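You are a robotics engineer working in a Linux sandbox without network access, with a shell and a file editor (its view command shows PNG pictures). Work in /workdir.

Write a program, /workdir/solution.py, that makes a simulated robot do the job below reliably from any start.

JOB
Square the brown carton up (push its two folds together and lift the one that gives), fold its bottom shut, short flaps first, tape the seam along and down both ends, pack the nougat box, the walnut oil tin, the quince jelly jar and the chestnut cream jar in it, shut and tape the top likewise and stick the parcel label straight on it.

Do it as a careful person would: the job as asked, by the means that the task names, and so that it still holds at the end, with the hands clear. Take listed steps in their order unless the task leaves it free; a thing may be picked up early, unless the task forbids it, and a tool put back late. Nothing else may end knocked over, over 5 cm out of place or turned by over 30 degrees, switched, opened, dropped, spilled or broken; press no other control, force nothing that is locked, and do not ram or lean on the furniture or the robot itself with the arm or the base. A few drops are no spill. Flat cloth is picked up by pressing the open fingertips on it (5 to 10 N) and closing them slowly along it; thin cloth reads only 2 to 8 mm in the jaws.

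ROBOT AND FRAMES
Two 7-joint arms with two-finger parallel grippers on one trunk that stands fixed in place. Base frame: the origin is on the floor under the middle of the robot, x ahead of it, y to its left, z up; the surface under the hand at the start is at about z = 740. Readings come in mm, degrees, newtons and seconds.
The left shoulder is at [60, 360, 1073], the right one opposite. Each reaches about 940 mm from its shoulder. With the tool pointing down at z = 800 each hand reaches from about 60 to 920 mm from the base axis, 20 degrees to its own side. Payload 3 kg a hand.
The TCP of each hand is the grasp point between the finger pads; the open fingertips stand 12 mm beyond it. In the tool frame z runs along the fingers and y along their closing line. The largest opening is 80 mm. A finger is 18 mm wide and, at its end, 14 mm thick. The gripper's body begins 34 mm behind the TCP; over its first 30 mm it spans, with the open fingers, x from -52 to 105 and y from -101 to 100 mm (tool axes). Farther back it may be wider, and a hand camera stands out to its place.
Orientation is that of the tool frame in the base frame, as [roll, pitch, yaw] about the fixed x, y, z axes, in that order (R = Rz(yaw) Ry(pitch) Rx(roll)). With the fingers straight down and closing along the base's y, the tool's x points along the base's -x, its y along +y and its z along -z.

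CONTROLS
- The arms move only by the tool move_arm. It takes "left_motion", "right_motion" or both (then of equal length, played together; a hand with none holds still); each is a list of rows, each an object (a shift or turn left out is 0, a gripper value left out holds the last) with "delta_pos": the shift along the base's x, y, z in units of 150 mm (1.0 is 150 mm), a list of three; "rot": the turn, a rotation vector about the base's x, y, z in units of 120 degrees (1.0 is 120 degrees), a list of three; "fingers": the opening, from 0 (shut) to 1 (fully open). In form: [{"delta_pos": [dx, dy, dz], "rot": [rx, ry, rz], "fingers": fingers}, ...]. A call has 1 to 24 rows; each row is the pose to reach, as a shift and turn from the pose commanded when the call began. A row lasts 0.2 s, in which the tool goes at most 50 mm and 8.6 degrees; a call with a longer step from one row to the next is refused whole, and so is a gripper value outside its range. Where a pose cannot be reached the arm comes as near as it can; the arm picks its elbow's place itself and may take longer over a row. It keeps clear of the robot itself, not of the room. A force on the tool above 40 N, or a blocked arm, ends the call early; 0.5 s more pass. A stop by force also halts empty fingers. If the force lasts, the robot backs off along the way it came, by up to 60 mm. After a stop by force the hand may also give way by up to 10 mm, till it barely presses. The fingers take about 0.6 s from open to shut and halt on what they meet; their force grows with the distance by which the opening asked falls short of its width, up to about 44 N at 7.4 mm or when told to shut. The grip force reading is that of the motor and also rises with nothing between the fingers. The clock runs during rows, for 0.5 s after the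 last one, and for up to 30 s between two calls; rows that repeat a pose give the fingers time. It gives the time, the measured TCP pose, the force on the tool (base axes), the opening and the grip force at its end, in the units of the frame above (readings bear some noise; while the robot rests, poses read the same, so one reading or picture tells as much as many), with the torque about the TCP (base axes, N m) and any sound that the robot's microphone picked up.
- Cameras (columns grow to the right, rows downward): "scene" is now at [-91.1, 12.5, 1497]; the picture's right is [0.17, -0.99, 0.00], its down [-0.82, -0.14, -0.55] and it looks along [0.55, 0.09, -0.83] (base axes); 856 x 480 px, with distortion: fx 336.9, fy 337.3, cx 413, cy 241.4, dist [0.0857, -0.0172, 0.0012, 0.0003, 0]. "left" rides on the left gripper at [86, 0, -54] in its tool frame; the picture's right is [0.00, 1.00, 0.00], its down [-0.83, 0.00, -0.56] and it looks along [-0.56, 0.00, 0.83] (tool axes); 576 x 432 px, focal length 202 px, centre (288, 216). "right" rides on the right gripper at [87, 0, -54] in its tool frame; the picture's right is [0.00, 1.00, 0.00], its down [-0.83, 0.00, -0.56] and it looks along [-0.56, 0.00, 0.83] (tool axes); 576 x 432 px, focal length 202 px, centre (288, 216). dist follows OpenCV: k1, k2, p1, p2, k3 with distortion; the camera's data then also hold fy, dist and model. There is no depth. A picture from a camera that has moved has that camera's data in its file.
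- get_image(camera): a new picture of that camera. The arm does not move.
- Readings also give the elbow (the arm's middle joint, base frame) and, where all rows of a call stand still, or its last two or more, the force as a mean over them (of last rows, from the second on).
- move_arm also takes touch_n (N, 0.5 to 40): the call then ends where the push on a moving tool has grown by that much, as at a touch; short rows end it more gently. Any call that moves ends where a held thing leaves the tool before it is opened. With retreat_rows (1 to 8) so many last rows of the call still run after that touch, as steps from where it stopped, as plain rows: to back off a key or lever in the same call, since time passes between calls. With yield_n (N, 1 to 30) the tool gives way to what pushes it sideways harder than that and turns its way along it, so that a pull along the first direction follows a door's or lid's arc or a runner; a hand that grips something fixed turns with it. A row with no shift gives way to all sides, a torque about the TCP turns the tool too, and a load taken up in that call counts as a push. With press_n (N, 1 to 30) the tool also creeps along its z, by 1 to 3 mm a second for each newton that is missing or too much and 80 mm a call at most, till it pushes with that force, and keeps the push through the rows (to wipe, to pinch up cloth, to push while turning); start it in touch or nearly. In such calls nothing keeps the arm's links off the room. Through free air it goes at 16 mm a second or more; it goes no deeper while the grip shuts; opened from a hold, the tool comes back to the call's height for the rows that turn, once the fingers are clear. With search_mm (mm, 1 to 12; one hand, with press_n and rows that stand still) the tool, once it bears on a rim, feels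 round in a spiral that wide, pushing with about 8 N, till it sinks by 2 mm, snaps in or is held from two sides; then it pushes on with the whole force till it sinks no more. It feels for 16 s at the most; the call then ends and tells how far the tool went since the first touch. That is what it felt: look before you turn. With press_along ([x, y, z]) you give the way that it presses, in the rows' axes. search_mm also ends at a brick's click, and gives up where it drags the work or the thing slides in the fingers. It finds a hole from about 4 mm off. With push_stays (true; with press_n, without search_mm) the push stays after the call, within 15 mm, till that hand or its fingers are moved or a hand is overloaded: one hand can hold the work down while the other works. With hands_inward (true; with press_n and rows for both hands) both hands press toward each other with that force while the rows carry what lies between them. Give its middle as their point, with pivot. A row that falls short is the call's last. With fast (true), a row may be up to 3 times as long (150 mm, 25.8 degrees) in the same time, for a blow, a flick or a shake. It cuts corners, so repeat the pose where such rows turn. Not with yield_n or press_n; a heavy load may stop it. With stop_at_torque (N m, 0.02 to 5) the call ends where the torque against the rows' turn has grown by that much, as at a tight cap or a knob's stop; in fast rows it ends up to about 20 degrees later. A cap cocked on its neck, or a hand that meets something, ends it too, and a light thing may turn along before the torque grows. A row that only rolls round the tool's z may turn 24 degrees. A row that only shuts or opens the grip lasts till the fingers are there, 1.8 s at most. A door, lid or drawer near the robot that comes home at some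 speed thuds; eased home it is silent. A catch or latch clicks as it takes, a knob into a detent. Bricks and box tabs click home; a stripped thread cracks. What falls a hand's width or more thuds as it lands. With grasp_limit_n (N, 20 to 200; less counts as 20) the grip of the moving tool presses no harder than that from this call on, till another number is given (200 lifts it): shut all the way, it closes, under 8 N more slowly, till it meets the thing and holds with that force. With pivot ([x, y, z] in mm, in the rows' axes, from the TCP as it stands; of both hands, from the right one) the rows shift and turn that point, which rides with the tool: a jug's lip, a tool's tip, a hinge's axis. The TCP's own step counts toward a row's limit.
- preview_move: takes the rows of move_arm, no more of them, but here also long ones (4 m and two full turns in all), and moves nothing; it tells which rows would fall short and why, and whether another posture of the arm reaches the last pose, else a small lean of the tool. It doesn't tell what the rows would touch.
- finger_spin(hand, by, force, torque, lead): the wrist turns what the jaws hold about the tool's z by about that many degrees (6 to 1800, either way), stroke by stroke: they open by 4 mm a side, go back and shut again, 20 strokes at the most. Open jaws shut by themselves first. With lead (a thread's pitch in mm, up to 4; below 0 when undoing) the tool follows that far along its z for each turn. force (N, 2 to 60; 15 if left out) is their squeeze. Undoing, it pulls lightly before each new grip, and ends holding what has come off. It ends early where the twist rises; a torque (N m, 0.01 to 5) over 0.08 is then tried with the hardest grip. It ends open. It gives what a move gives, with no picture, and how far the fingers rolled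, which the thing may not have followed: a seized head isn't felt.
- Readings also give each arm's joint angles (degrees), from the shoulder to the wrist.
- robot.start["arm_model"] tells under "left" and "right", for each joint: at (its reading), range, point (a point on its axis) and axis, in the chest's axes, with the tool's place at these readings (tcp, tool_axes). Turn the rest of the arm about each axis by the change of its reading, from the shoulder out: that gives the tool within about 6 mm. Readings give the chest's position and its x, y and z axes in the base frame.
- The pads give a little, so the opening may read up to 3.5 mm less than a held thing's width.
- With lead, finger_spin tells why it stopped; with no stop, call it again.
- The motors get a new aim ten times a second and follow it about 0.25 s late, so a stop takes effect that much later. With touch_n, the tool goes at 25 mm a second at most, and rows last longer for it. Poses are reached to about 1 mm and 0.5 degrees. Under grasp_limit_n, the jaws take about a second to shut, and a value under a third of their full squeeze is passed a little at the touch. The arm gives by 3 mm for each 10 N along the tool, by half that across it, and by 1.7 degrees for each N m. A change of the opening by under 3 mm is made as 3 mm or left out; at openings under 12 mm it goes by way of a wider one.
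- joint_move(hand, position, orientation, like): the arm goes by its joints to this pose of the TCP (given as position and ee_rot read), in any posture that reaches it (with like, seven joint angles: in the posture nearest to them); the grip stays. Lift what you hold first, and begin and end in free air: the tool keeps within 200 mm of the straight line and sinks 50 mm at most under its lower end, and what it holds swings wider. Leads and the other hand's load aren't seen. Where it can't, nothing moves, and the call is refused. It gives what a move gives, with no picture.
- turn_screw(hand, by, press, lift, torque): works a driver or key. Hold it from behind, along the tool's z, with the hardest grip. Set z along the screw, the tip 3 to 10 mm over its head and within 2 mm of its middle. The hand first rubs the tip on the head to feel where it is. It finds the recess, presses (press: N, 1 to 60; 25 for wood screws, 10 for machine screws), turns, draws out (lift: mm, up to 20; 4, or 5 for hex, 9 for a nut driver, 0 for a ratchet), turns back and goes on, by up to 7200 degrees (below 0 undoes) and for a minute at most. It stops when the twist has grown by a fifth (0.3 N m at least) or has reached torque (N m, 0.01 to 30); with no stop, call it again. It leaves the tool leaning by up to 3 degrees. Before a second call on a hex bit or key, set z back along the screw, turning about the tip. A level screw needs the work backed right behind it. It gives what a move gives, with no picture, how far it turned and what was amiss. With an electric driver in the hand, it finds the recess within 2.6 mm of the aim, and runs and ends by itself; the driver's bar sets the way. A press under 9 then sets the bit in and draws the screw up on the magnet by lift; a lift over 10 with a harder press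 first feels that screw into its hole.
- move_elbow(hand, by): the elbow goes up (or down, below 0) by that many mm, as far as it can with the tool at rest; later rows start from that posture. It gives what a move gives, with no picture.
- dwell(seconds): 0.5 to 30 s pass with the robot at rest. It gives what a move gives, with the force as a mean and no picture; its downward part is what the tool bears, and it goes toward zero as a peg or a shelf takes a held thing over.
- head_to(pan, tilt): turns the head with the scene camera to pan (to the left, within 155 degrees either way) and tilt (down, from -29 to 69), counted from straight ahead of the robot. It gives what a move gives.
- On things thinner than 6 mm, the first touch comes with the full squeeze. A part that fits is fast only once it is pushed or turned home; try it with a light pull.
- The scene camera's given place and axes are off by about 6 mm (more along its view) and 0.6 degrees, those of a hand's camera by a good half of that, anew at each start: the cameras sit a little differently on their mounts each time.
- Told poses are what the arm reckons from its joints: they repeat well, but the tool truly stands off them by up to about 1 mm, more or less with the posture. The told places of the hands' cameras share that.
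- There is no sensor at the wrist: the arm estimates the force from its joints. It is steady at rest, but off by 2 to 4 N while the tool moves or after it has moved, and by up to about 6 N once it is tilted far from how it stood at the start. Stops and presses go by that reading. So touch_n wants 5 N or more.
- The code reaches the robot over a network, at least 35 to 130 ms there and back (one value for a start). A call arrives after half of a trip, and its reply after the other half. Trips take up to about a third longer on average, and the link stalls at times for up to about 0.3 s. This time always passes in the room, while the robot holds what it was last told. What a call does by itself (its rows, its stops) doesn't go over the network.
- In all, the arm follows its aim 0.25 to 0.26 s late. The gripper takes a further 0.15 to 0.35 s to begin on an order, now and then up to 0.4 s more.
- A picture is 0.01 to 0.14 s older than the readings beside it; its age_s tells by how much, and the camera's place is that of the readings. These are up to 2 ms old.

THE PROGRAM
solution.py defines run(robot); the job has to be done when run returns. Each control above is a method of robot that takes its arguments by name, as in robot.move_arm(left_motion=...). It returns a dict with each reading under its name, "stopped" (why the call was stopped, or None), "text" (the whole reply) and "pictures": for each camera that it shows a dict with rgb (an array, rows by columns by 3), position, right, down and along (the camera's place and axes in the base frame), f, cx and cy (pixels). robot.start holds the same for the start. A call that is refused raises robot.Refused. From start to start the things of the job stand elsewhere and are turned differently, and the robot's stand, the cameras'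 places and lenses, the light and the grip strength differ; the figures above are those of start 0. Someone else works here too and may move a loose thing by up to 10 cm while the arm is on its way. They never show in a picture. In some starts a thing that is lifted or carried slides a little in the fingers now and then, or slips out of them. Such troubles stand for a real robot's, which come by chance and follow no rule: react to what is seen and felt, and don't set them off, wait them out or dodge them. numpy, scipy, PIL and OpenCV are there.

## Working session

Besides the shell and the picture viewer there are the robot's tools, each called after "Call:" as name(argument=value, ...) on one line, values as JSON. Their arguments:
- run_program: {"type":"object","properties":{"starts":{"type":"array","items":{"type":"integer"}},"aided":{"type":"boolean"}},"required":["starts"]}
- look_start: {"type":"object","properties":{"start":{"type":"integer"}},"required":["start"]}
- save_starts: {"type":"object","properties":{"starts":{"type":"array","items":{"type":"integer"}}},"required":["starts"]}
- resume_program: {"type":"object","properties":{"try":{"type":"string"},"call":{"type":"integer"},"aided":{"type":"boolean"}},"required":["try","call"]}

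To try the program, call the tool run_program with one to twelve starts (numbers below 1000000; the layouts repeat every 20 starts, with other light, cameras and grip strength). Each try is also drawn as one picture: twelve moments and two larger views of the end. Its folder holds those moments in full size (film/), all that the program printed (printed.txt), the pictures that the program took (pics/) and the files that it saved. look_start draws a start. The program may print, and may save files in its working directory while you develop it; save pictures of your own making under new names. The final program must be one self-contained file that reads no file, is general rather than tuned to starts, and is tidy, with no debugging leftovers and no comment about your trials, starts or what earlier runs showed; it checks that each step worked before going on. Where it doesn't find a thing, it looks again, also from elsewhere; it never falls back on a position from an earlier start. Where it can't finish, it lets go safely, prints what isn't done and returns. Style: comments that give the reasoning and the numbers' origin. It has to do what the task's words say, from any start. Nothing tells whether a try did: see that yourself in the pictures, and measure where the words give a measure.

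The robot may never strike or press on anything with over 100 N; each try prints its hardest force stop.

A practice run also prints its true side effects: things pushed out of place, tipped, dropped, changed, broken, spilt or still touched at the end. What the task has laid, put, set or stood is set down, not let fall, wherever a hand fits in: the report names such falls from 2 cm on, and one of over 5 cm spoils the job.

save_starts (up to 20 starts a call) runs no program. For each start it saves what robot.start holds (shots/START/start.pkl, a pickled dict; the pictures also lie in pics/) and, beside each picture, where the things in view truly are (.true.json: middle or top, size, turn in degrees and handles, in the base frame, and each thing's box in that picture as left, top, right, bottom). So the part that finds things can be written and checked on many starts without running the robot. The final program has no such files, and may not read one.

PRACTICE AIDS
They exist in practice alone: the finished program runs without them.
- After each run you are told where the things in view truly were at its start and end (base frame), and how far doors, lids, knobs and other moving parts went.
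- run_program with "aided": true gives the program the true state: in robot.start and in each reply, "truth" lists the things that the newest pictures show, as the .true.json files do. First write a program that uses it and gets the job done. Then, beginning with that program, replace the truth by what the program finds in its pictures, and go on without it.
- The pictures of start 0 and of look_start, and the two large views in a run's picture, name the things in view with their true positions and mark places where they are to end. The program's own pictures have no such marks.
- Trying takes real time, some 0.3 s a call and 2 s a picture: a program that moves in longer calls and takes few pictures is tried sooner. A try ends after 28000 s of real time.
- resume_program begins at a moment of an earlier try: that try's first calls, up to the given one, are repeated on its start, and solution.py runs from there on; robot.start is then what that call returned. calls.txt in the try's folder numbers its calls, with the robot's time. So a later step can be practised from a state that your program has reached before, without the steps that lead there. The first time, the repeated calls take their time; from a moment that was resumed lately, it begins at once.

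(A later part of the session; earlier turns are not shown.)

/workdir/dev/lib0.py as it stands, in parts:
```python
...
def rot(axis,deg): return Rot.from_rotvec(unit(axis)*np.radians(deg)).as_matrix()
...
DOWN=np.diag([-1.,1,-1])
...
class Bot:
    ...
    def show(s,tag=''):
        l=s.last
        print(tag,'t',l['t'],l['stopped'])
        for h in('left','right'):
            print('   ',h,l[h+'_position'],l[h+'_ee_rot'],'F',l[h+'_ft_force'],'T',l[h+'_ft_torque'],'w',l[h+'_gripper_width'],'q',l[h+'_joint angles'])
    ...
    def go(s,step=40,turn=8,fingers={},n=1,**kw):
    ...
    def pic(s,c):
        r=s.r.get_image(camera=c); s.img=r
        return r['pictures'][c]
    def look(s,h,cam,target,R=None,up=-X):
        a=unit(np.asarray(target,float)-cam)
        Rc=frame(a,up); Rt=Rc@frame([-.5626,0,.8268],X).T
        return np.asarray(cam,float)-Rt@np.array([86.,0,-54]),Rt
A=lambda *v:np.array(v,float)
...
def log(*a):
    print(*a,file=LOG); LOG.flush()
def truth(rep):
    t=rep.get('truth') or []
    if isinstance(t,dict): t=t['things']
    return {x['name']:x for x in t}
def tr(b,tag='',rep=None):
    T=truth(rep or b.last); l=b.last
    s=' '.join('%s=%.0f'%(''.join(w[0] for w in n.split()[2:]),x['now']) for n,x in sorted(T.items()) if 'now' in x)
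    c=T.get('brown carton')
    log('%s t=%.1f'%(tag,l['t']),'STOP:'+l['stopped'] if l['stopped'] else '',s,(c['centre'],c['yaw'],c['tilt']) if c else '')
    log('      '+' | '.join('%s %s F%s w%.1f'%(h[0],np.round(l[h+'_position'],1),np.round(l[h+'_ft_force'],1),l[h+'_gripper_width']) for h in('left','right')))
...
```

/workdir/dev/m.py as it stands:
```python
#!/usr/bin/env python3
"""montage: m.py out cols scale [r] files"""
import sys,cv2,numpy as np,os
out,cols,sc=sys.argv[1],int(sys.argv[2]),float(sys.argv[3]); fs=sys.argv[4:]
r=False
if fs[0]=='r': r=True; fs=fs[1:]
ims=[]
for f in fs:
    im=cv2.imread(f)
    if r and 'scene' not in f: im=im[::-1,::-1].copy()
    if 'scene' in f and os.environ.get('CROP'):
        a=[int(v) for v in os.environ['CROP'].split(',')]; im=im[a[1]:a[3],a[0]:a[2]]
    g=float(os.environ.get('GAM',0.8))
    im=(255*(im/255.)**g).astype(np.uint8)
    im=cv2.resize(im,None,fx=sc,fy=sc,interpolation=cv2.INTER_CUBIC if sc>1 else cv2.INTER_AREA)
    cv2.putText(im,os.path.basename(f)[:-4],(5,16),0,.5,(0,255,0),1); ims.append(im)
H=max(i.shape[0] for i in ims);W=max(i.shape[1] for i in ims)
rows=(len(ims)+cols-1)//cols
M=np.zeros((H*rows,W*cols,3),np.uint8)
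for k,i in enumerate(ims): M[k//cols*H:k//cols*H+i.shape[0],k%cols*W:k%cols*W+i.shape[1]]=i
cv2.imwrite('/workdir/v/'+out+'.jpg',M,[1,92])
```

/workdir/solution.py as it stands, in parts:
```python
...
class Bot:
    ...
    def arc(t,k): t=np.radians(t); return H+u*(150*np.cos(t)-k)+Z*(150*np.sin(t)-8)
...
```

Call:
resume_program(try="007_start6", call=18, aided=true)

```text
start 6: the program ran to its end; ended at 65 s after 22 calls; force stops 0; side effects: none; picture: runs/010_start6/film.png
truly, at the start (base frame, mm): brown carton middle [485.0, -125.0, 742.0], turned -90.0 degrees; nougat box middle [549.0, 222.0, 757.0], turned -14.0 degrees; brown carton inside top [440.0, -125.0, 818.0], turned -90.0 degrees; walnut oil tin middle [487.0, 105.0, 773.0], turned -118.0 degrees; quince jelly jar middle [373.0, 29.0, 771.0], turned -16.0 degrees; chestnut cream jar middle [436.0, 193.0, 771.0], turned 61.0 degrees; parcel label middle [593.0, 110.0, 815.0], turned -90.0 degrees; brown carton back top flap middle [574.0, -275.0, 751.0], turned to 0.0 degrees (shut 90.0, open 0.0); brown carton back wall middle [485.0, -275.0, 751.0], turned to 178.0 degrees (shut 90.0, open 0.0); label feeder middle [631.0, 110.0, 777.0], turned -90.0 degrees; leaflet middle [834.0, -200.0, 873.0], turned -90.0 degrees; brown carton front top flap middle [574.0, -125.0, 742.0], turned to 0.0 degrees (shut 90.0, open 0.0); brown carton left top flap middle [570.0, -90.0, 748.0], turned to 0.0 degrees (shut 90.0, open 0.0); brown carton back bottom flap middle [396.0, -275.0, 751.0], turned to 0.0 degrees (shut 90.0, open 0.0); brown carton left wall middle [485.0, -90.0, 748.0], turned to 2.0 degrees (shut 90.0, open 0.0); red tape gun middle [514.0, -526.0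, 769.0], turned 10.0 degrees
truly, at the end (base frame, mm): brown carton middle [484.0, -225.0, 742.0], turned -89.0 degrees; nougat box middle [549.0, 222.0, 757.0], turned -14.0 degrees; brown carton inside top [440.0, -226.0, 818.0], turned -89.0 degrees; walnut oil tin middle [487.0, 105.0, 773.0], turned -118.0 degrees; quince jelly jar middle [373.0, 29.0, 771.0], turned -16.0 degrees; chestnut cream jar middle [436.0, 193.0, 771.0], turned 61.0 degrees; parcel label middle [593.0, 110.0, 815.0], turned -90.0 degrees; brown carton left wall middle [484.0, -187.0, 764.0], turned to 14.2 degrees (shut 90.0, open 0.0); brown carton left bottom flap middle [399.0, -189.0, 764.0], turned to 0.0 degrees (shut 90.0, open 0.0); brown carton left top flap middle [569.0, -186.0, 764.0], turned to 0.0 degrees (shut 90.0, open 0.0); brown carton right wall middle [488.0, -408.0, 760.0], turned to 14.2 degrees (shut 90.0, open 0.0); brown carton back wall middle [487.0, -370.0, 782.0], turned to 165.8 degrees (shut 90.0, open 0.0); brown carton right top flap middle [572.0, -407.0, 760.0], turned to -0.1 degrees (shut 90.0, open 0.0); brown carton front bottom flap middle [396.0, -227.0, 742.0], turned to 0.0 degrees (shut 90.0, open 0.0); brown carton right bottom flap middle [403.0, -410.0, 760.0], turned to -0.1 degrees (shut 90.0, open 0.0); brown carton front top flap middle [573.0, -224.0, 742.0], turned to -0.0 degrees (shut 90.0, open 0.0)
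truly, parts that move: brown carton back top flap turns from 90 (shut) to 0 (open) degrees: 0 at the start, 0 to 0 on the way, 0 at the end; brown carton back wall turns from 90 (shut) to 0 (open) degrees: 178 at the start, 128.3 to 178 on the way, 165.8 at the end; brown carton front top flap turns from 90 (shut) to 0 (open) degrees: 0 at the start, 0 to 0 on the way, -0 at the end; brown carton left top flap turns from 90 (shut) to 0 (open) degrees: 0 at the start, 0 to 0 on the way, 0 at the end; brown carton back bottom flap turns from 90 (shut) to 0 (open) degrees: 0 at the start, 0 to 0 on the way, 0 at the end; brown carton left wall turns from 90 (shut) to 0 (open) degrees: 2 at the start, 2 to 51.7 on the way, 14.2 at the end; brown carton front bottom flap turns from 90 (shut) to 0 (open) degrees: 0 at the start, 0 to 0 on the way, 0 at the end; brown carton left bottom flap turns from 90 (shut) to 0 (open) degrees: 0 at the start, 0 to 0 on the way, 0 at the end
```

```bash
cd /workdir; dev/lg s;R=$(ls -d runs/* | tail -1);  dev/m.py a 3 0.7 r $(ls $R/pics/*.png | tail -n 6)
```

```text
runs/010_start6
push 2.3 t=37.1  bw=178 lw=2 ([485.0, -221.0, 742.0], -89.0, 0)
      l [ 485.4 -102.   752.8] F[-2.5 29.1  5.9] w0.0 | r [ 489.1 -489.5  755. ] F[ -0.8 -29.5   0.3] w0.0
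arc 6 6.5 t=38.3  bw=174 lw=6 ([485.0, -221.0, 742.0], -89.0, 0)
      l [ 485.4 -102.1  752.8] F[-2.3 28.9  5.5] w0.0 | r [ 489.2 -488.7  765.9] F[  0.3 -27.8   3.5] w0.0
arc 10 11.2 t=39.5  bw=169 lw=11 ([485.0, -221.0, 742.0], -89.0, 0)
      l [ 484.9 -102.4  752.6] F[-1.1 21.5  5.9] w0.0 | r [ 489.6 -487.2  776. ] F[ -2.  -23.    3.4] w0.0
arc 14 15.0 t=40.7  bw=165 lw=15 ([485.0, -222.0, 742.0], -89.0, 0)
      l [ 483.4 -102.3  752.7] F[ 0.3 14.5  2.8] w0.0 | r [ 489.7 -485.8  785.7] F[ -0.8 -14.9   2.1] w0.0
arc 20 21.1 t=42.1  bw=159 lw=21 ([485.0, -222.0, 742.0], -89.0, 0)
      l [ 483.6 -101.9  752.7] F[ 0.5 11.2  3.6] w0.0 | r [ 489.6 -481.4  800.9] F[  1.1 -10.8   2.8] w0.0
arc 30 32.5 t=44.1  bw=148 lw=32 ([485.0, -223.0, 742.0], -89.0, 0)
      l [ 483.  -102.7  752.7] F[1.9 8.2 2.4] w0.0 | r [ 489.1 -469.9  823.8] F[-0.5 -5.2  3.5] w0.0
arc 40 42.8 t=46.1  bw=137 lw=43 ([485.0, -223.0, 742.0], -89.0, 0)
      l [ 482.9 -102.6  752.6] F[2.3 6.5 1.4] w0.0 | r [ 489.1 -454.7  845.2] F[ 0.3 -4.7  3. ] w0.0
arc 50 51.7 t=48.1  bw=128 lw=52 ([485.0, -224.0, 742.0], -89.0, 0)
      l [ 483.  -101.6  753.3] F[-1.6  7.5  2.8] w0.0 | r [ 488.4 -438.   863.7] F[-0.6 -7.3  1.6] w0.0
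back -3 49.8 t=49.2  bw=130 lw=50 rw=50 ([485.0, -224.0, 744.0], -89.0, 1)
      l [ 482.8 -102.5  752.9] F[-0.7  6.1  2. ] w0.0 | r [ 488.4 -440.3  864.3] F[-1.2 -4.9  2.4] w0.0
back -8 47.3 t=50.2  bw=133 lw=47 rw=47 ([485.0, -225.0, 745.0], -89.0, 2)
      l [ 482.1 -103.8  753.3] F[-1.8  3.7  1.5] w0.0 | r [ 488.7 -444.8  862.9] F[-0.1 -0.4  2.2] w0.0
back -15 41.6 t=51.2  bw=138 lw=42 rw=42 ([485.0, -225.0, 748.0], -89.0, 4)
      l [ 481.9 -103.9  753.4] F[-1.9  3.5  1.5] w0.0 | r [ 488.5 -451.6  863.4] F[ 0.4 -0.5  0.9] w0.0
back -25 32.2 t=52.4  bw=148 lw=32 rw=32 ([484.0, -225.0, 755.0], -89.0, 7)
      l [ 481.6 -104.3  753.1] F[-2.7  2.   1.1] w0.0 | r [ 488.9 -461.2  862.7] F[-1.  -0.9  1. ] w0.0
back -40 14.2 t=53.6  bw=166 lw=14 rw=14 ([484.0, -225.0, 742.0], -89.0, 0)
      l [ 481.8 -104.2  753. ] F[-2.4  1.3  0.4] w0.0 | r [ 489.1 -476.2  863.2] F[0.5 0.6 0.5] w0.0
dwell 14.2 t=64.2  bw=166 lw=14 rw=14 ([484.0, -225.0, 742.0], -89.0, 0)
      l [ 481.8 -104.2  753. ] F[-2.4  1.4  0.6] w0.0 | r [ 489.  -476.2  863. ] F[0.5 0.6 0.4] w0.0
40 64.7 s get_image
```

View /workdir/v/a.jpg

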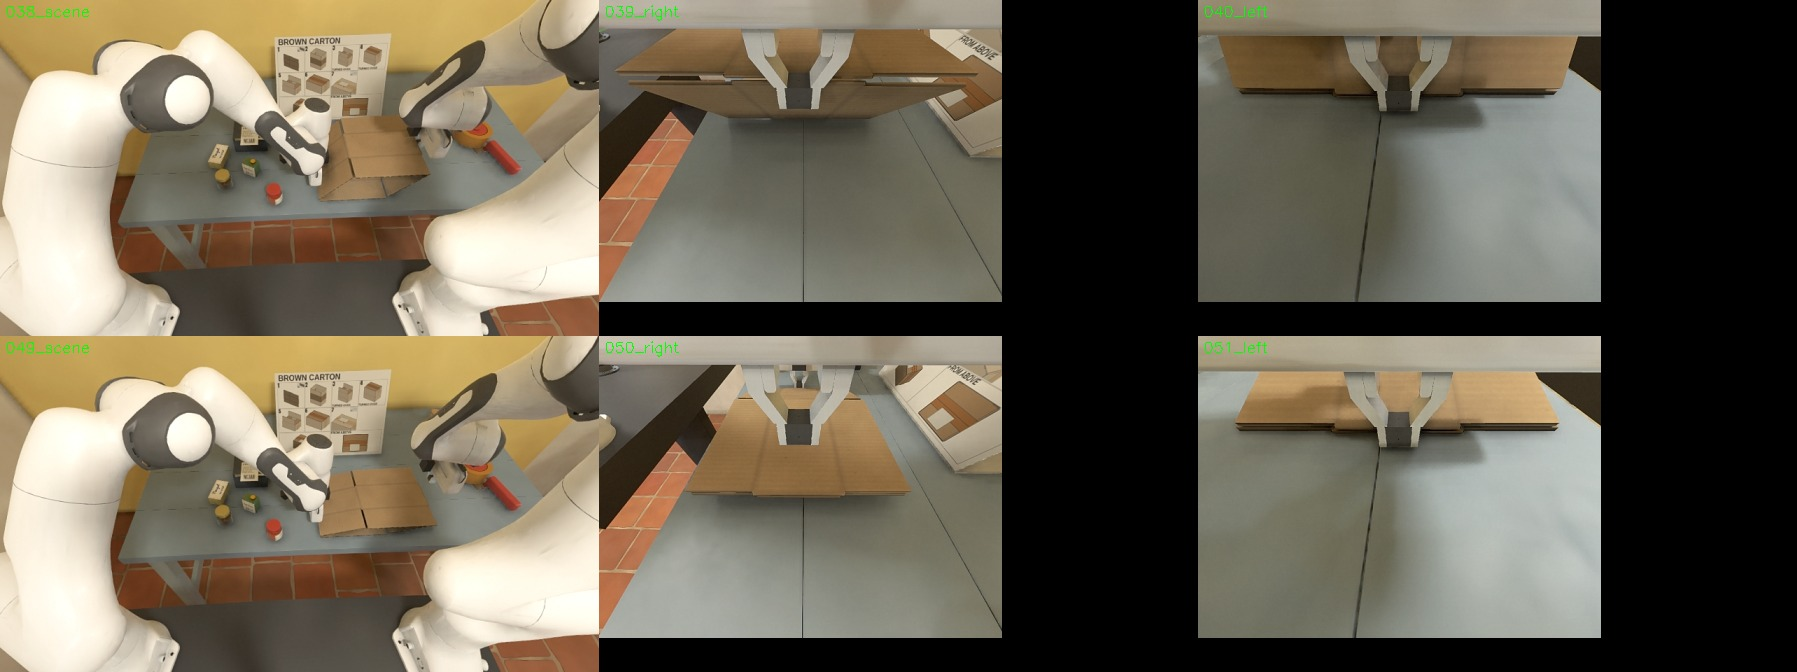

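```bash
cd /workdir; cat > dev/e5.py <<'E'
def run(robot):
    b=Bot(robot)
    g=truth(robot.start)['red tape gun']; c=np.array(g['centre']); u=rot(Z,g['yaw'])@X; v=np.cross(Z,u)
    tip=c+u*135-v*25
    def view(cam,t,up):
        p,R=b.look('right',cam,t,up=up); log(p)
        b.go(right=(p,R)); b.pic('right')
    view(c+Z*230,c,-u)
    view(tip+Z*150-u*10,tip-u*10,-u)
    view(tip+Z*125+u*20,tip+u*20,-u)
    view(tip+Z*200,tip,v)
    view(tip+Z*65+v*100,tip+Z*10,-Z)
    view(tip+Z*200,tip,v)
    view(tip+Z*200,tip,-u)
    view(tip+Z*200,tip,-v)
    view(tip+Z*65-v*100,tip+Z*10,-Z)
    view(tip+Z*200,tip,-v)
    view(c-u*60+Z*160,c-u*60,-u)
E
dev/mk dev/lib0.py dev/e5.py
```

```text
(no output)
```

Call:
run_program(starts=[6], aided=true)

```text
start 6: the program ran to its end; ended at 27 s after 22 calls; force stops 0; side effects: none; picture: runs/011_start6/film.png
truly, at the start (base frame, mm): brown carton middle [485.0, -125.0, 742.0], turned -90.0 degrees; nougat box middle [549.0, 222.0, 757.0], turned -14.0 degrees; brown carton inside top [440.0, -125.0, 818.0], turned -90.0 degrees; walnut oil tin middle [487.0, 105.0, 773.0], turned -118.0 degrees; quince jelly jar middle [373.0, 29.0, 771.0], turned -16.0 degrees; chestnut cream jar middle [436.0, 193.0, 771.0], turned 61.0 degrees; parcel label middle [593.0, 110.0, 815.0], turned -90.0 degrees; brown carton back top flap middle [574.0, -275.0, 751.0], turned to 0.0 degrees (shut 90.0, open 0.0); brown carton back wall middle [485.0, -275.0, 751.0], turned to 178.0 degrees (shut 90.0, open 0.0); label feeder middle [631.0, 110.0, 777.0], turned -90.0 degrees; leaflet middle [834.0, -200.0, 873.0], turned -90.0 degrees; brown carton front top flap middle [574.0, -125.0, 742.0], turned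 to 0.0 degrees (shut 90.0, open 0.0); brown carton left top flap middle [570.0, -90.0, 748.0], turned to 0.0 degrees (shut 90.0, open 0.0); brown carton back bottom flap middle [396.0, -275.0, 751.0], turned to 0.0 degrees (shut 90.0, open 0.0); brown carton left wall middle [485.0, -90.0, 748.0], turned to 2.0 degrees (shut 90.0, open 0.0); red tape gun middle [514.0, -526.0, 769.0], turned 10.0 degrees
truly, at the end (base frame, mm): brown carton middle [485.0, -125.0, 742.0], turned -90.0 degrees; nougat box middle [549.0, 222.0, 757.0], turned -14.0 degrees; brown carton inside top [440.0, -125.0, 818.0], turned -90.0 degrees; walnut oil tin middle [487.0, 105.0, 773.0], turned -118.0 degrees; quince jelly jar middle [373.0, 29.0, 771.0], turned -16.0 degrees; chestnut cream jar middle [436.0, 193.0, 771.0], turned 61.0 degrees; parcel label middle [593.0, 110.0, 815.0], turned -90.0 degrees; red tape gun middle [514.0, -526.0, 769.0], turned 10.0 degrees; brown carton right wall middle [485.0, -310.0, 744.0], turned to 2.0 degrees (shut 90.0, open 0.0); brown carton right bottom flap middle [400.0, -310.0, 744.0], turned to -0.0 degrees (shut 90.0, open 0.0); brown carton back wall middle [485.0, -275.0, 751.0], turned to 178.0 degrees (shut 90.0, open 0.0); brown carton back top flap middle [574.0, -275.0, 751.0], turned to 0.0 degrees (shut 90.0, open 0.0); brown carton back bottom flap middle [396.0, -275.0, 751.0], turned to 0.0 degrees (shut 90.0, open 0.0); label feeder middle [631.0, 110.0, 777.0], turned -90.0 degrees; brown carton front top flap middle [574.0, -125.0, 742.0], turned to 0.0 degrees (shut 90.0, open 0.0); brown carton front bottom flap middle [396.0, -125.0, 742.0], turned to 0.0 degrees (shut 90.0, open 0.0)
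truly, parts that move: brown carton back top flap turns from 90 (shut) to 0 (open) degrees: 0 at the start, 0 to 0 on the way, 0 at the end; brown carton back wall turns from 90 (shut) to 0 (open) degrees: 178 at the start, 178 to 178 on the way, 178 at the end; brown carton front top flap turns from 90 (shut) to 0 (open) degrees: 0 at the start, 0 to 0 on the way, 0 at the end; brown carton left top flap turns from 90 (shut) to 0 (open) degrees: 0 at the start, 0 to 0 on the way, 0 at the end; brown carton back bottom flap turns from 90 (shut) to 0 (open) degrees: 0 at the start, 0 to 0 on the way, 0 at the end; brown carton left wall turns from 90 (shut) to 0 (open) degrees: 2 at the start, 2 to 2 on the way, 2 at the end; brown carton right top flap turns from 90 (shut) to 0 (open) degrees: -0 at the start, -0 to -0 on the way, -0 at the end; brown carton right wall turns from 90 (shut) to 0 (open) degrees: 2 at the start, 2 to 2 on the way, 2 at the end
```

```bash
cd /workdir; dev/lg s;R=$(ls -d runs/* | tail -1); ls $R/pics/*.png; cat > dev/geo.py <<'E'
import numpy as np, cv2, json
def load(f):
    p=json.load(open(f[:-4]+'.json')); p={k:(np.array(v) if isinstance(v,list) else v) for k,v in p.items()}
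    p['rgb']=cv2.imread(f)[:,:,::-1].copy(); return p
def project(p,P):
    d=np.asarray(P,float)-p['position']; z=d@p['along']; x=d@p['right']/z; y=d@p['down']/z
    if 'dist' in p:
        k1,k2,p1,p2,k3=p['dist']; r=x*x+y*y; s=1+k1*r+k2*r*r+k3*r**3
        x,y=x*s+2*p1*x*y+p2*(r+2*x*x),y*s+p1*(r+2*y*y)+2*p2*x*y
    return np.stack([p['cx']+p['f']*x,p['cy']+p.get('fy',p['f'])*y],-1)
def rect(p,o,a,b,ra,rb,res,grid=10):
    s=np.arange(ra[0],ra[1],1/res); t=np.arange(rb[1],rb[0],-1/res)
    P=np.asarray(o)+s[None,:,None]*np.asarray(a)+t[:,None,None]*np.asarray(b)
    uv=project(p,P).astype(np.float32)
    im=cv2.remap(p['rgb'][:,:,::-1],uv[...,0]-.5,uv[...,1]-.5,cv2.INTER_CUBIC)
    im=(255*(im/255.)**.7).astype(np.uint8)
    if grid:
        for k in range(int(np.ceil(ra[0]/grid)*grid),int(ra[1]),grid):
            for l in range(int(np.ceil(rb[0]/grid)*grid),int(rb[1]),grid):
                cv2.circle(im,(int((k-ra[0])*res),int((rb[1]-l)*res)),1,(0,255,0),-1)
            if k%(2*grid)==0: cv2.putText(im,str(k),(int((k-ra[0])*res)-10,12),0,.4,(0,255,255),1)
        for l in range(int(np.ceil(rb[0]/grid)*grid),int(rb[1]),grid):
            if l%(2*grid)==0: cv2.putText(im,str(l),(0,int((rb[1]-l)*res)+4),0,.4,(0,255,255),1)
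    return im
E
python3 - <<E
import sys,glob; sys.path.insert(0,'dev')
from geo import *
fs=sorted(glob.glob('$R/pics/*right.png'))[1:]
u=np.array([np.cos(np.radians(10)),np.sin(np.radians(10)),0]);v=np.cross([0,0,1],u)
a=rect(load(fs[0]),[514,-526,785],u,v,(-170,170),(-75,75),4)
b=[rect(load(fs[k]),[514,-526,793],u,v,(85,170),(-65,20),8) for k in (1,2)]
c=[cv2.resize((255*(cv2.imread(fs[k])[::-1,::-1][100:330,118:458]/255.)**.7).astype(np.uint8),None,fx=2,fy=2,interpolation=cv2.INTER_CUBIC) for k in (4,8)]
cv2.imwrite('v/a.jpg',np.vstack([a,np.hstack(b),np.hstack(c)]))
E
```

```text
runs/011_start6
[ 554.1 -518.9  906. ]
[ 681.5 -521.8  826. ]
[ 711.1 -516.6  801. ]
[ 658.4 -567.3  876. ]
[ 651.5 -528.3  824.9]
[ 658.4 -567.3  876. ]
[ 691.4 -520.1  876. ]
[ 644.2 -487.1  876. ]
[ 651.1 -526.1  824.9]
[ 644.2 -487.1  876. ]
[ 495.  -529.3  836. ]
22 26.7 s get_image
runs/011_start6/pics/000_left.png
runs/011_start6/pics/000_right.png
runs/011_start6/pics/000_scene.png
runs/011_start6/pics/002_right.png
runs/011_start6/pics/004_right.png
runs/011_start6/pics/006_right.png
runs/011_start6/pics/009_right.png
runs/011_start6/pics/011_right.png
runs/011_start6/pics/013_right.png
runs/011_start6/pics/016_right.png
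runs/011_start6/pics/018_right.png
runs/011_start6/pics/021_right.png
runs/011_start6/pics/023_right.png
runs/011_start6/pics/026_right.png
```

View /workdir/v/a.jpg

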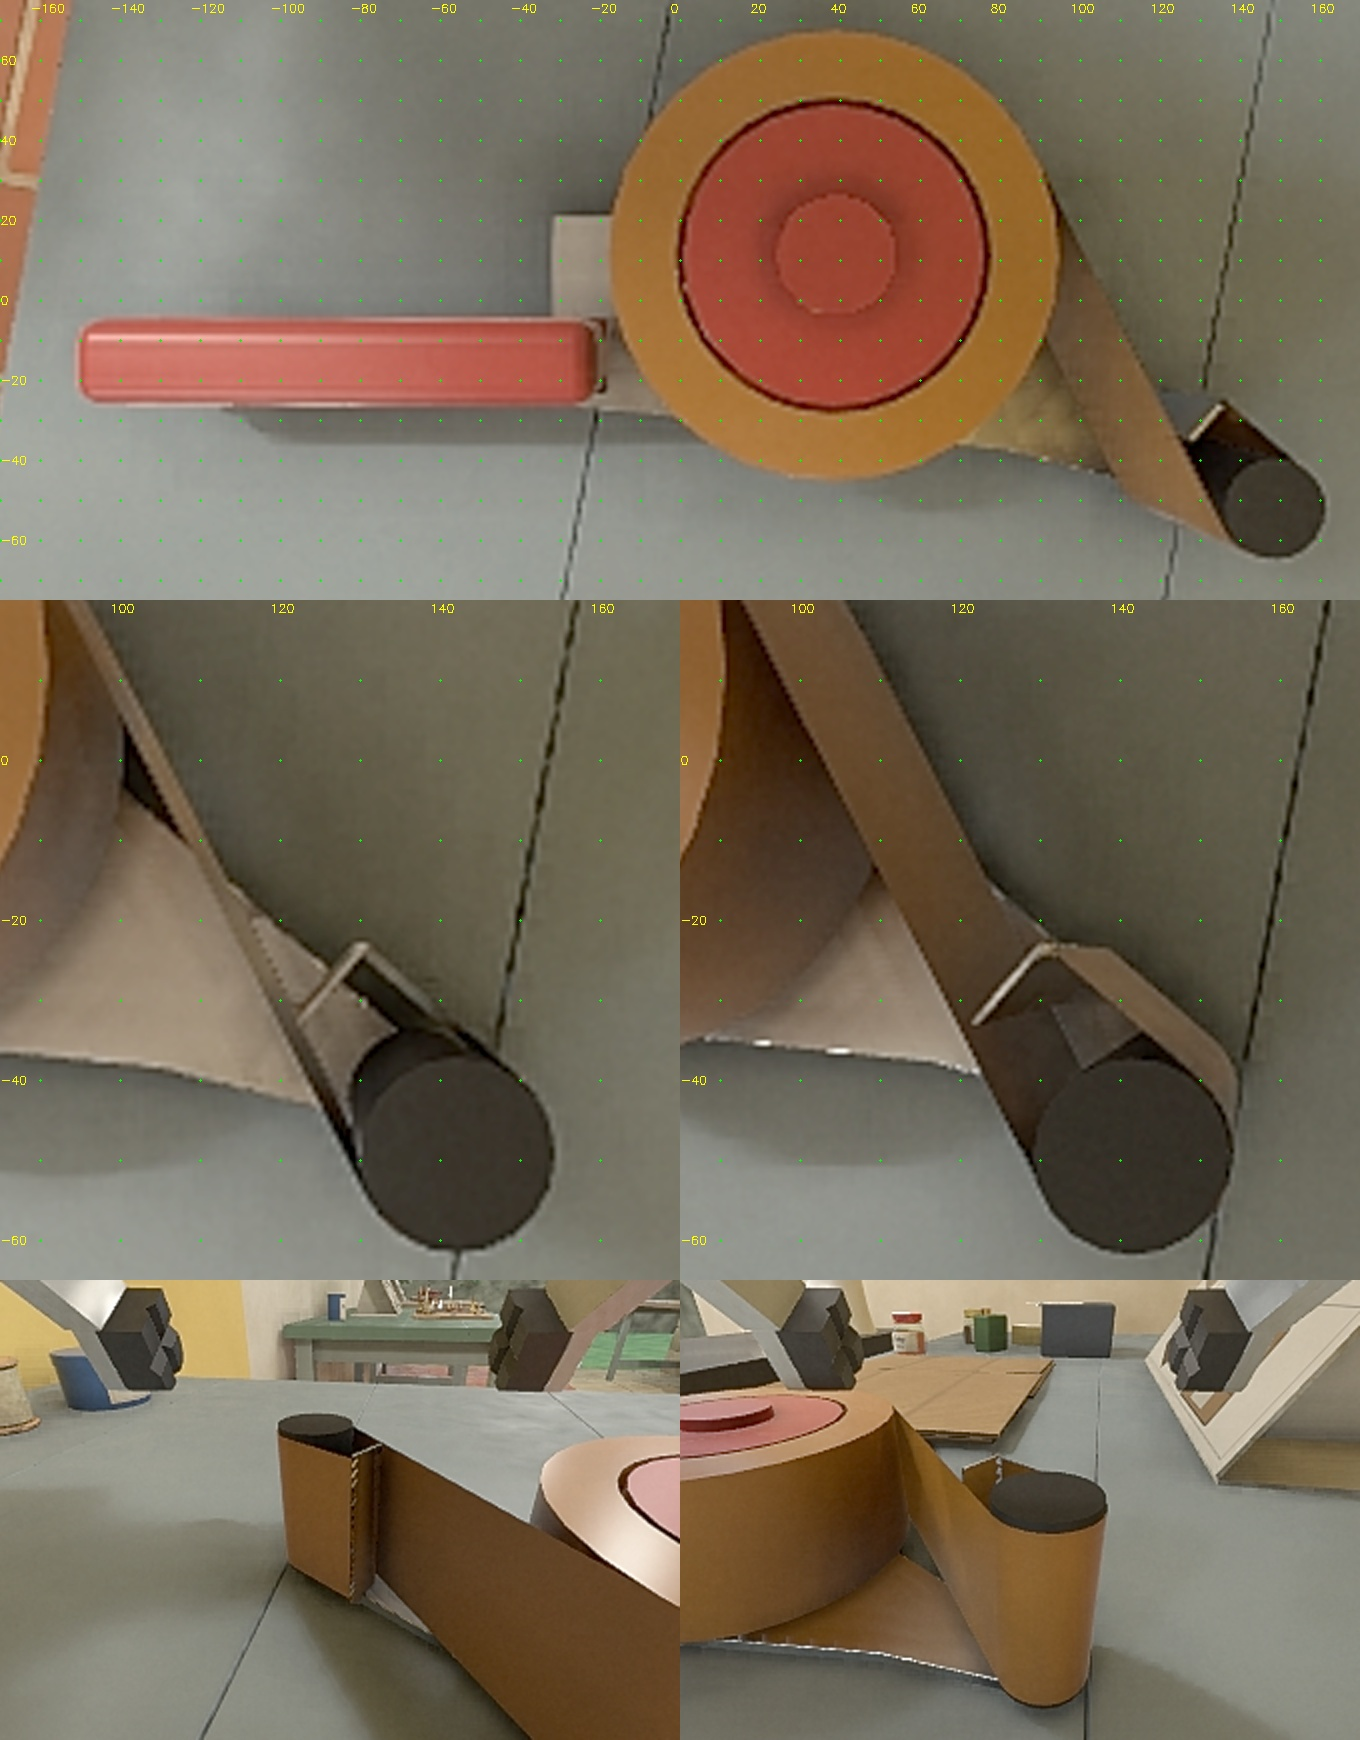

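```bash
cd /workdir
cat > dev/e6.py <<'E'
def run(robot):
    b=Bot(robot)
    g=truth(robot.start)['red tape gun']; c=np.array(g['centre']); G=rot(Z,g['yaw'])
    Rt=G@DOWN; hp=c+G@A(-35,-17,0)
    b.go(right=(hp+Z*100,Rt)); b.go(right=(hp,Rt),step=20)
    b.last=robot.move_arm(right_motion=[{'fingers':0}]); tr(b,'shut')
    def gl(t):
        x=truth(b.last).get('red tape gun'); l=b.last
        log(t,x and (x['centre'],x['yaw'],x['tilt'],x['foot_top_z']),'F',l['right_ft_force'],'T',l['right_ft_torque'],'p',l['right_position'],'w',l['right_gripper_width'],l['stopped'] or '')
    b.go(right=(hp+Z*200,Rt),step=15); gl('lift')
    def gun(roller,psi):
        Gw=rot(Y,-psi*-1)@np.column_stack([-Z,X,-Y])
        return roller+Gw@(A(-35,-17,0)-A(141.5,-49.5,0)),Gw@DOWN
    b.go(right=gun(A(570,-200,830),0)); gl('over'); b.show()
    b.go(left=b.look('left',A(500,-50,860),A(520,-200,770),up=-Z))
    b.pic('left'); b.pic('scene')
    b.go(right=gun(A(570,-200,775),0)); gl('near')
    b.go(right=gun(A(570,-200,755),0),step=2,touch_n=6); gl('touch')
    z=b.cmd['right'][0][2]-gun(A(0,0,0),0)[0][2]-2; log('z',z)
    b.go(right=gun(A(570,-200,z),0)); gl('press'); b.pic('left')
    for x in (560,540,500,460):
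        b.go(right=gun(A(x,-200,z),0),step=5); gl('x %d'%x)
    b.pic('left')
    b.go(right=gun(A(440,-200,z+30),0),step=5); gl('up'); b.pic('left')
    for ps in (20,40,60,80):
        b.go(right=gun(A(440,-200,z+30),ps),step=10,turn=4); gl('psi %d'%ps); b.pic('left'); log([l for l in b.last['text'].split('\n') if 'ound' in l or 'hear' in l])
    b.go(right=gun(A(420,-200,z+60),ps),step=5); gl('away'); b.pic('left'); b.pic('scene')
    log(list(truth(b.img)))
E
dev/mk dev/lib0.py dev/e6.py; python3 -c "
exec(open('dev/lib0.py').read().split('LOG=')[0])
print(rot(Y,30)@np.column_stack([-Z,X,-Y]))"
```

```text
[[-0.5  0.9  0. ]
 [ 0.   0.  -1. ]
 [-0.9 -0.5  0. ]]
```

```bash
cd /workdir; python3 - <<'E'
s=open('dev/e6.py').read()
i=s.index("    b.go(right=gun(A(440,-200,z+30),0)")
s=s[:i]+"""    def snd(): log([l for l in b.last['text'].split('\\n') if 'ound' in l or 'hear' in l], truth(b.last).get('brown carton',{}).get('centre'))
    for x,dz,ps in ((450,0,20),(440,0,36),(420,12,42),(400,25,50),(380,50,62),(370,90,90)):
        b.go(right=gun(A(x,-200,z+dz),ps),step=8,turn=3); gl('psi %d'%ps); snd(); b.pic('left')
    b.pic('scene')
    log(list(truth(b.img)))
"""
open('dev/e6.py','w').write(s)
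E
dev/mk dev/lib0.py dev/e6.py
```

```text
(no output)
```

Call:
run_program(starts=[6], aided=true)

```text
start 6: the program ran to its end; ended at 38 s after 30 calls; force stops 1, the hardest at 48 N; side effects: pc gun is still touched; pc carton back top is still touched; picture: runs/012_start6/film.png
truly, at the start (base frame, mm): brown carton middle [485.0, -125.0, 742.0], turned -90.0 degrees; nougat box middle [549.0, 222.0, 757.0], turned -14.0 degrees; brown carton inside top [440.0, -125.0, 818.0], turned -90.0 degrees; walnut oil tin middle [487.0, 105.0, 773.0], turned -118.0 degrees; quince jelly jar middle [373.0, 29.0, 771.0], turned -16.0 degrees; chestnut cream jar middle [436.0, 193.0, 771.0], turned 61.0 degrees; parcel label middle [593.0, 110.0, 815.0], turned -90.0 degrees; brown carton back top flap middle [574.0, -275.0, 751.0], turned to 0.0 degrees (shut 90.0, open 0.0); brown carton back wall middle [485.0, -275.0, 751.0], turned to 178.0 degrees (shut 90.0, open 0.0); label feeder middle [631.0, 110.0, 777.0], turned -90.0 degrees; leaflet middle [834.0, -200.0, 873.0], turned -90.0 degrees; brown carton front top flap middle [574.0, -125.0, 742.0], turned to 0.0 degrees (shut 90.0, open 0.0); brown carton left top flap middle [570.0, -90.0, 748.0], turned to 0.0 degrees (shut 90.0, open 0.0); brown carton back bottom flap middle [396.0, -275.0, 751.0], turned to 0.0 degrees (shut 90.0, open 0.0); brown carton left wall middle [485.0, -90.0, 748.0], turned to 2.0 degrees (shut 90.0, open 0.0); red tape gun middle [514.0, -526.0, 769.0], turned 10.0 degrees
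truly, at the end (base frame, mm): brown carton middle [484.0, -125.0, 744.0], turned -90.0 degrees; nougat box middle [549.0, 222.0, 757.0], turned -14.0 degrees; brown carton inside top [440.0, -127.0, 821.0], turned -90.0 degrees; walnut oil tin middle [487.0, 105.0, 773.0], turned -118.0 degrees; quince jelly jar middle [373.0, 29.0, 771.0], turned -16.0 degrees; chestnut cream jar middle [436.0, 193.0, 771.0], turned 61.0 degrees; parcel label middle [593.0, 110.0, 815.0], turned -90.0 degrees; red tape gun middle [528.0, -207.0, 827.0], turned -169.0 degrees; brown carton left wall middle [484.0, -90.0, 751.0], turned to 2.0 degrees (shut 90.0, open 0.0); brown carton front top flap middle [573.0, -125.0, 744.0], turned to 0.1 degrees (shut 90.0, open 0.0); brown carton left top flap middle [569.0, -90.0, 751.0], turned to 0.0 degrees (shut 90.0, open 0.0); brown carton back top flap middle [574.0, -275.0, 750.0], turned to 0.5 degrees (shut 90.0, open 0.0); brown carton back wall middle [485.0, -276.0, 750.0], turned to 178.0 degrees (shut 90.0, open 0.0); brown carton front bottom flap middle [396.0, -126.0, 744.0], turned to 0.0 degrees (shut 90.0, open 0.0); brown carton left bottom flap middle [399.0, -91.0, 751.0], turned to 0.0 degrees (shut 90.0, open 0.0); brown carton back bottom flap middle [396.0, -276.0, 750.0], turned to 0.0 degrees (shut 90.0, open 0.0)
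truly, parts that move: brown carton back top flap turns from 90 (shut) to 0 (open) degrees: 0 at the start, 0 to 0.5 on the way, 0.5 at the end; brown carton back wall turns from 90 (shut) to 0 (open) degrees: 178 at the start, 178 to 178 on the way, 178 at the end; brown carton front top flap turns from 90 (shut) to 0 (open) degrees: 0 at the start, 0 to 0.1 on the way, 0.1 at the end; brown carton left top flap turns from 90 (shut) to 0 (open) degrees: 0 at the start, 0 to 0 on the way, 0 at the end; brown carton back bottom flap turns from 90 (shut) to 0 (open) degrees: 0 at the start, 0 to 0 on the way, 0 at the end; brown carton left wall turns from 90 (shut) to 0 (open) degrees: 2 at the start, 2 to 2 on the way, 2 at the end; brown carton front bottom flap turns from 90 (shut) to 0 (open) degrees: 0 at the start, 0 to 0 on the way, 0 at the end; brown carton left bottom flap turns from 90 (shut) to 0 (open) degrees: 0 at the start, 0 to 0 on the way, 0 at the end
 t 13.0 None
    left [528.1, 240.5, 1096.2] [-180.0, 0.0, 180.0] F [0.6, -0.6, -0.6] T [0.18, 0.21, 0.06] w 80.0 q [7.0, -12.2, 6.9, 128.4, 1.6, 63.8, 13.1]
    right [602.5, -200.3, 1006.5] [22.0, -89.8, -111.8] F [-1.0, -1.7, -4.5] T [0.06, -0.03, -0.02] w 22.1 q [-6.4, 22.3, 0.9, 120.8, 85.4, 93.3, 36.6]
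```

```bash
cd /workdir; dev/lg s;R=$(ls -d runs/* | tail -1);  dev/m.py a 3 1 r $(ls $R/pics/*left.png | tail -n 9)
```

```text
runs/012_start6
shut t=5.8  bw=178 ([485.0, -125.0, 742.0], -90.0, 0)
      l [ 528.1  240.6 1096.2] F[-0.4  0.7 -1.2] w80.0 | r [ 482.9 -548.4  769. ] F[0.1 0.5 1.1] w22.1
lift ([513.0, -526.0, 969.0], 10.0, 1, [938.0, 999.0]) F [-0.7, -0.4, -4.0] T [-0.09, 0.22, 0.09] p [482.2, -549.1, 968.9] w 22.1 
over ([620.0, -200.0, 972.0], 75.0, 90, [818.0, 1126.0]) F [-1.0, -1.7, -4.5] T [0.06, -0.03, -0.02] p [602.5, -200.3, 1006.5] w 22.1 
near ([620.0, -199.0, 917.0], 84.0, 90, [763.0, 1071.0]) F [-0.6, -0.1, -4.4] T [0.04, -0.19, 0.02] p [602.1, -199.4, 951.4] w 22.1 
touch ([621.0, -199.0, 906.0], 114.0, 90, [752.0, 1060.0]) F [0.1, -0.5, -3.2] T [-0.02, -0.14, 0.16] p [603.2, -199.2, 940.3] w 22.1 stopped in row 8 (right hand): the force on the tool changed by as much as was asked; the commanded pose now lies on the row's line, as far along as the tool got
z 761.8
press ([620.0, -200.0, 906.0], 117.0, 90, [752.0, 1060.0]) F [0.5, -0.3, 5.3] T [-0.07, 0.1, 0.17] p [602.6, -200.1, 940.6] w 22.1 
x 560 ([610.0, -200.0, 906.0], 12.0, 90, [752.0, 1060.0]) F [0.2, 0.5, 3.6] T [-0.1, -0.14, 0.0] p [592.7, -200.2, 940.6] w 22.1 
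x 540 ([590.0, -201.0, 906.0], 5.0, 90, [753.0, 1060.0]) F [0.8, -0.5, 4.5] T [0.01, -0.05, 0.08] p [572.3, -200.6, 940.7] w 22.1 
x 500 ([557.0, -204.0, 908.0], -4.0, 90, [752.0, 1063.0]) F [17.1, -1.8, 3.1] T [-0.03, -0.49, -0.36] p [538.5, -203.3, 941.6] w 22.1 
x 460 ([511.0, -209.0, 907.0], -89.0, 80, [750.0, 1063.0]) F [1.9, -2.2, 2.1] T [-0.08, -0.11, 0.01] p [493.4, -202.3, 940.3] w 22.1 
psi 20 ([544.0, -209.0, 879.0], -153.0, 81, [711.0, 1047.0]) F [-1.9, -4.6, 2.3] T [-0.07, 0.09, 0.21] p [540.0, -202.2, 916.7] w 22.1 
[] None
psi 36 ([563.0, -208.0, 848.0], -164.0, 82, [685.0, 1010.0]) F [-2.4, 0.9, 0.0] T [-0.12, 0.13, -0.13] p [569.5, -200.7, 885.2] w 22.1 
[] None
psi 42 ([552.0, -208.0, 846.0], -165.0, 82, [688.0, 1004.0]) F [-0.3, 0.3, -4.4] T [0.1, -0.34, 0.07] p [561.2, -200.7, 882.9] w 22.1 
[] None
psi 50 ([541.0, -207.0, 840.0], -167.0, 83, [692.0, 989.0]) F [-1.5, -0.9, -3.5] T [-0.04, -0.37, -0.02] p [555.2, -200.7, 875.4] w 22.1 
[] None
psi 62 ([529.0, -207.0, 834.0], -169.0, 85, [705.0, 963.0]) F [-1.2, 0.6, -3.3] T [0.03, -0.31, 0.03] p [550.2, -200.6, 865.3] w 22.1 
[] None
psi 90 ([528.0, -208.0, 827.0], -169.0, 86, [731.0, 923.0]) F [-0.3, -2.0, 2.5] T [-0.46, -0.59, -0.06] p [556.6, -199.9, 851.5] w 22.1 stopped in row 8 (right hand): the force on the tool passed its limit at 48 N (the readings are from after the stop); the commanded pose is now the measured one
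[] None
['nougat box', 'brown carton inside', 'walnut oil tin', 'quince jelly jar', 'chestnut cream jar', 'parcel label', 'red tape gun', 'brown carton left wall', 'brown carton front top flap', 'brown carton left top flap', 'brown carton back top flap', 'brown carton back wall', 'brown carton front bottom flap', 'brown carton left bottom flap', 'brown carton back bottom flap', 'leaflet']
30 37.7 s get_image
```

View /workdir/v/a.jpg

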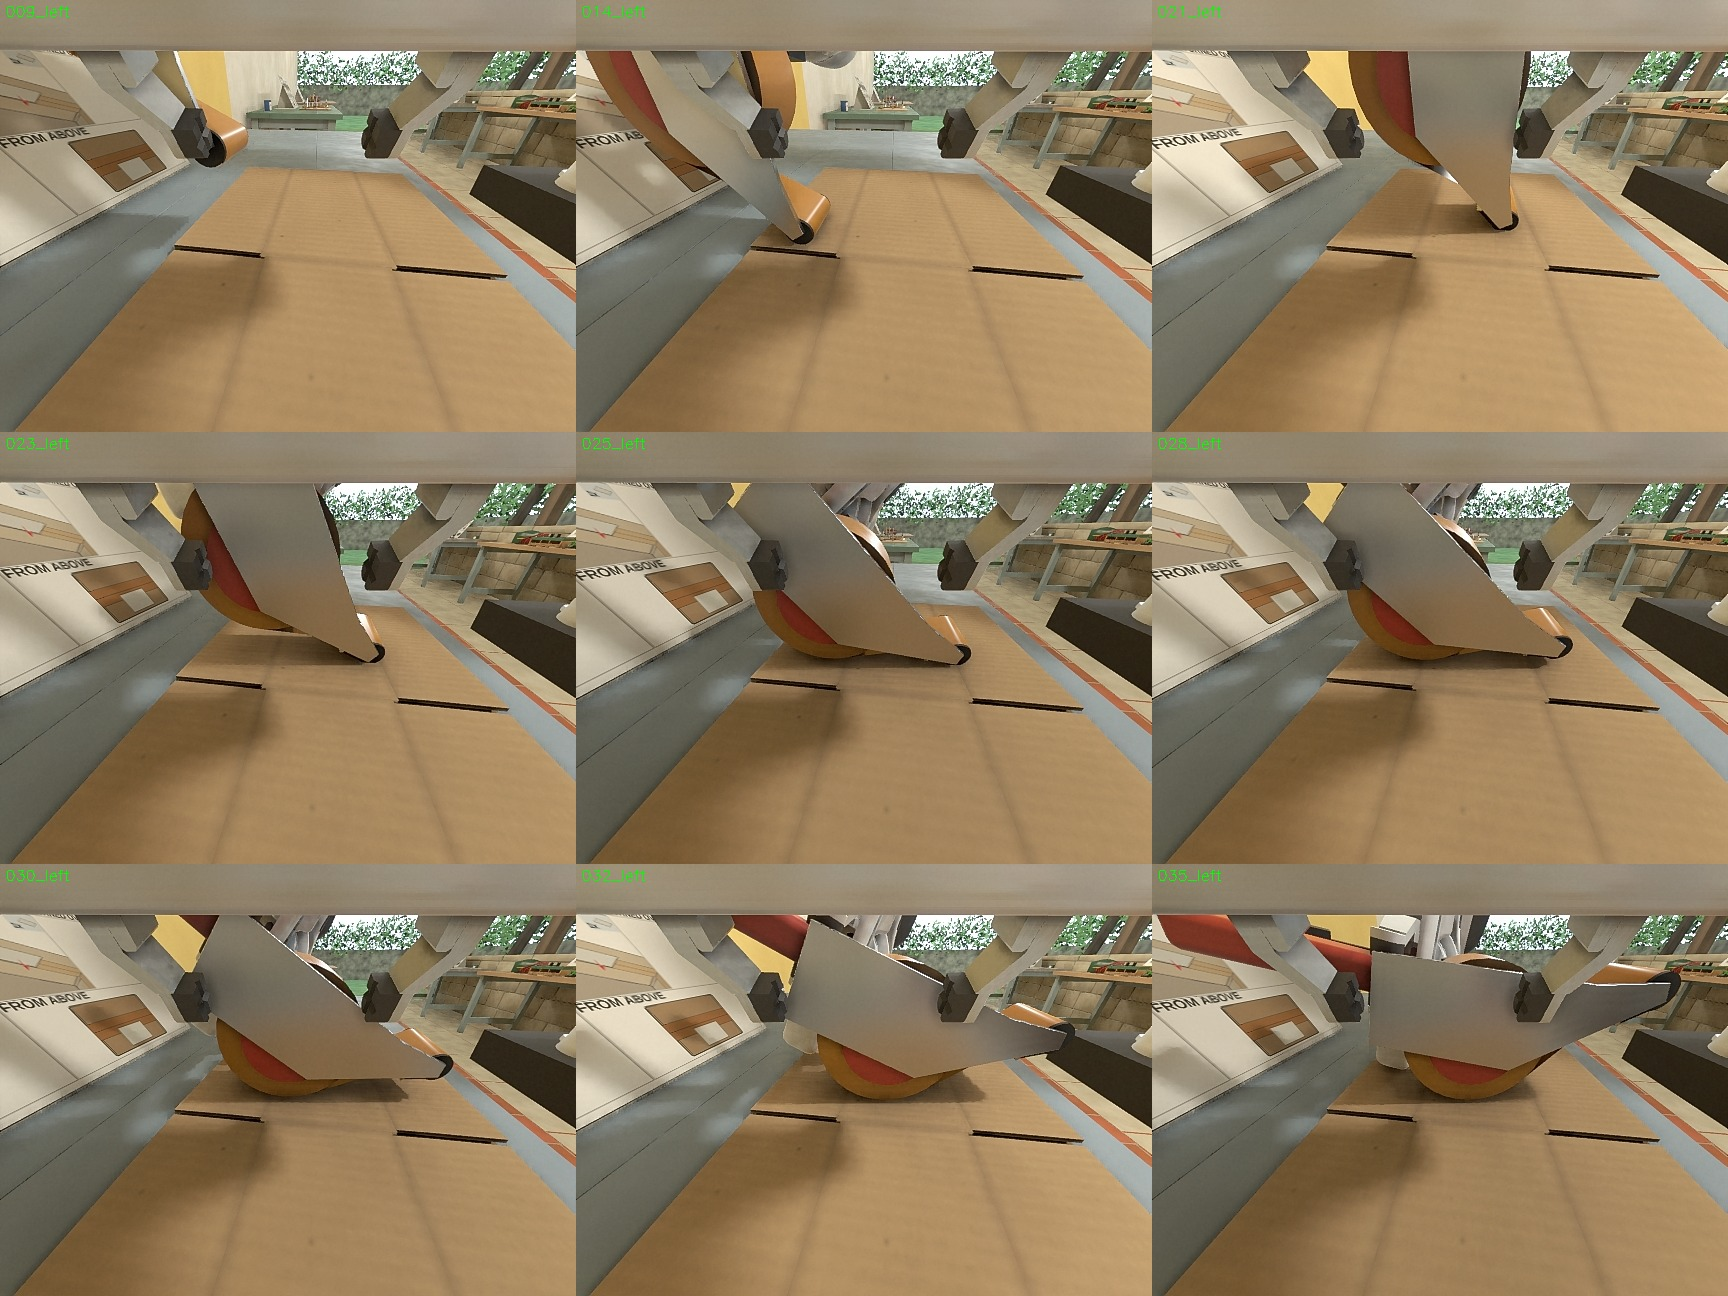

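```bash
cd /workdir; R=runs/012_start6; python3 - <<E
import cv2,numpy as np,glob
fs=['$R/pics/%s_left.png'%k for k in ('014','021','025','035')]
ims=[cv2.resize(cv2.imread(f)[::-1,::-1][130:290,140:440],None,fx=2.5,fy=2.5,interpolation=cv2.INTER_CUBIC) for f in fs]
s=sorted(glob.glob('$R/pics/*scene.png'))
sc=[cv2.resize(cv2.imread(f)[100:300,300:675],None,fx=2,fy=2,interpolation=cv2.INTER_CUBIC) for f in s[1:]]
cv2.imwrite('v/a.jpg',np.vstack([np.hstack(ims[:2]),np.hstack(ims[2:]),np.hstack(sc)]))
E
```

```text
(no output)
```

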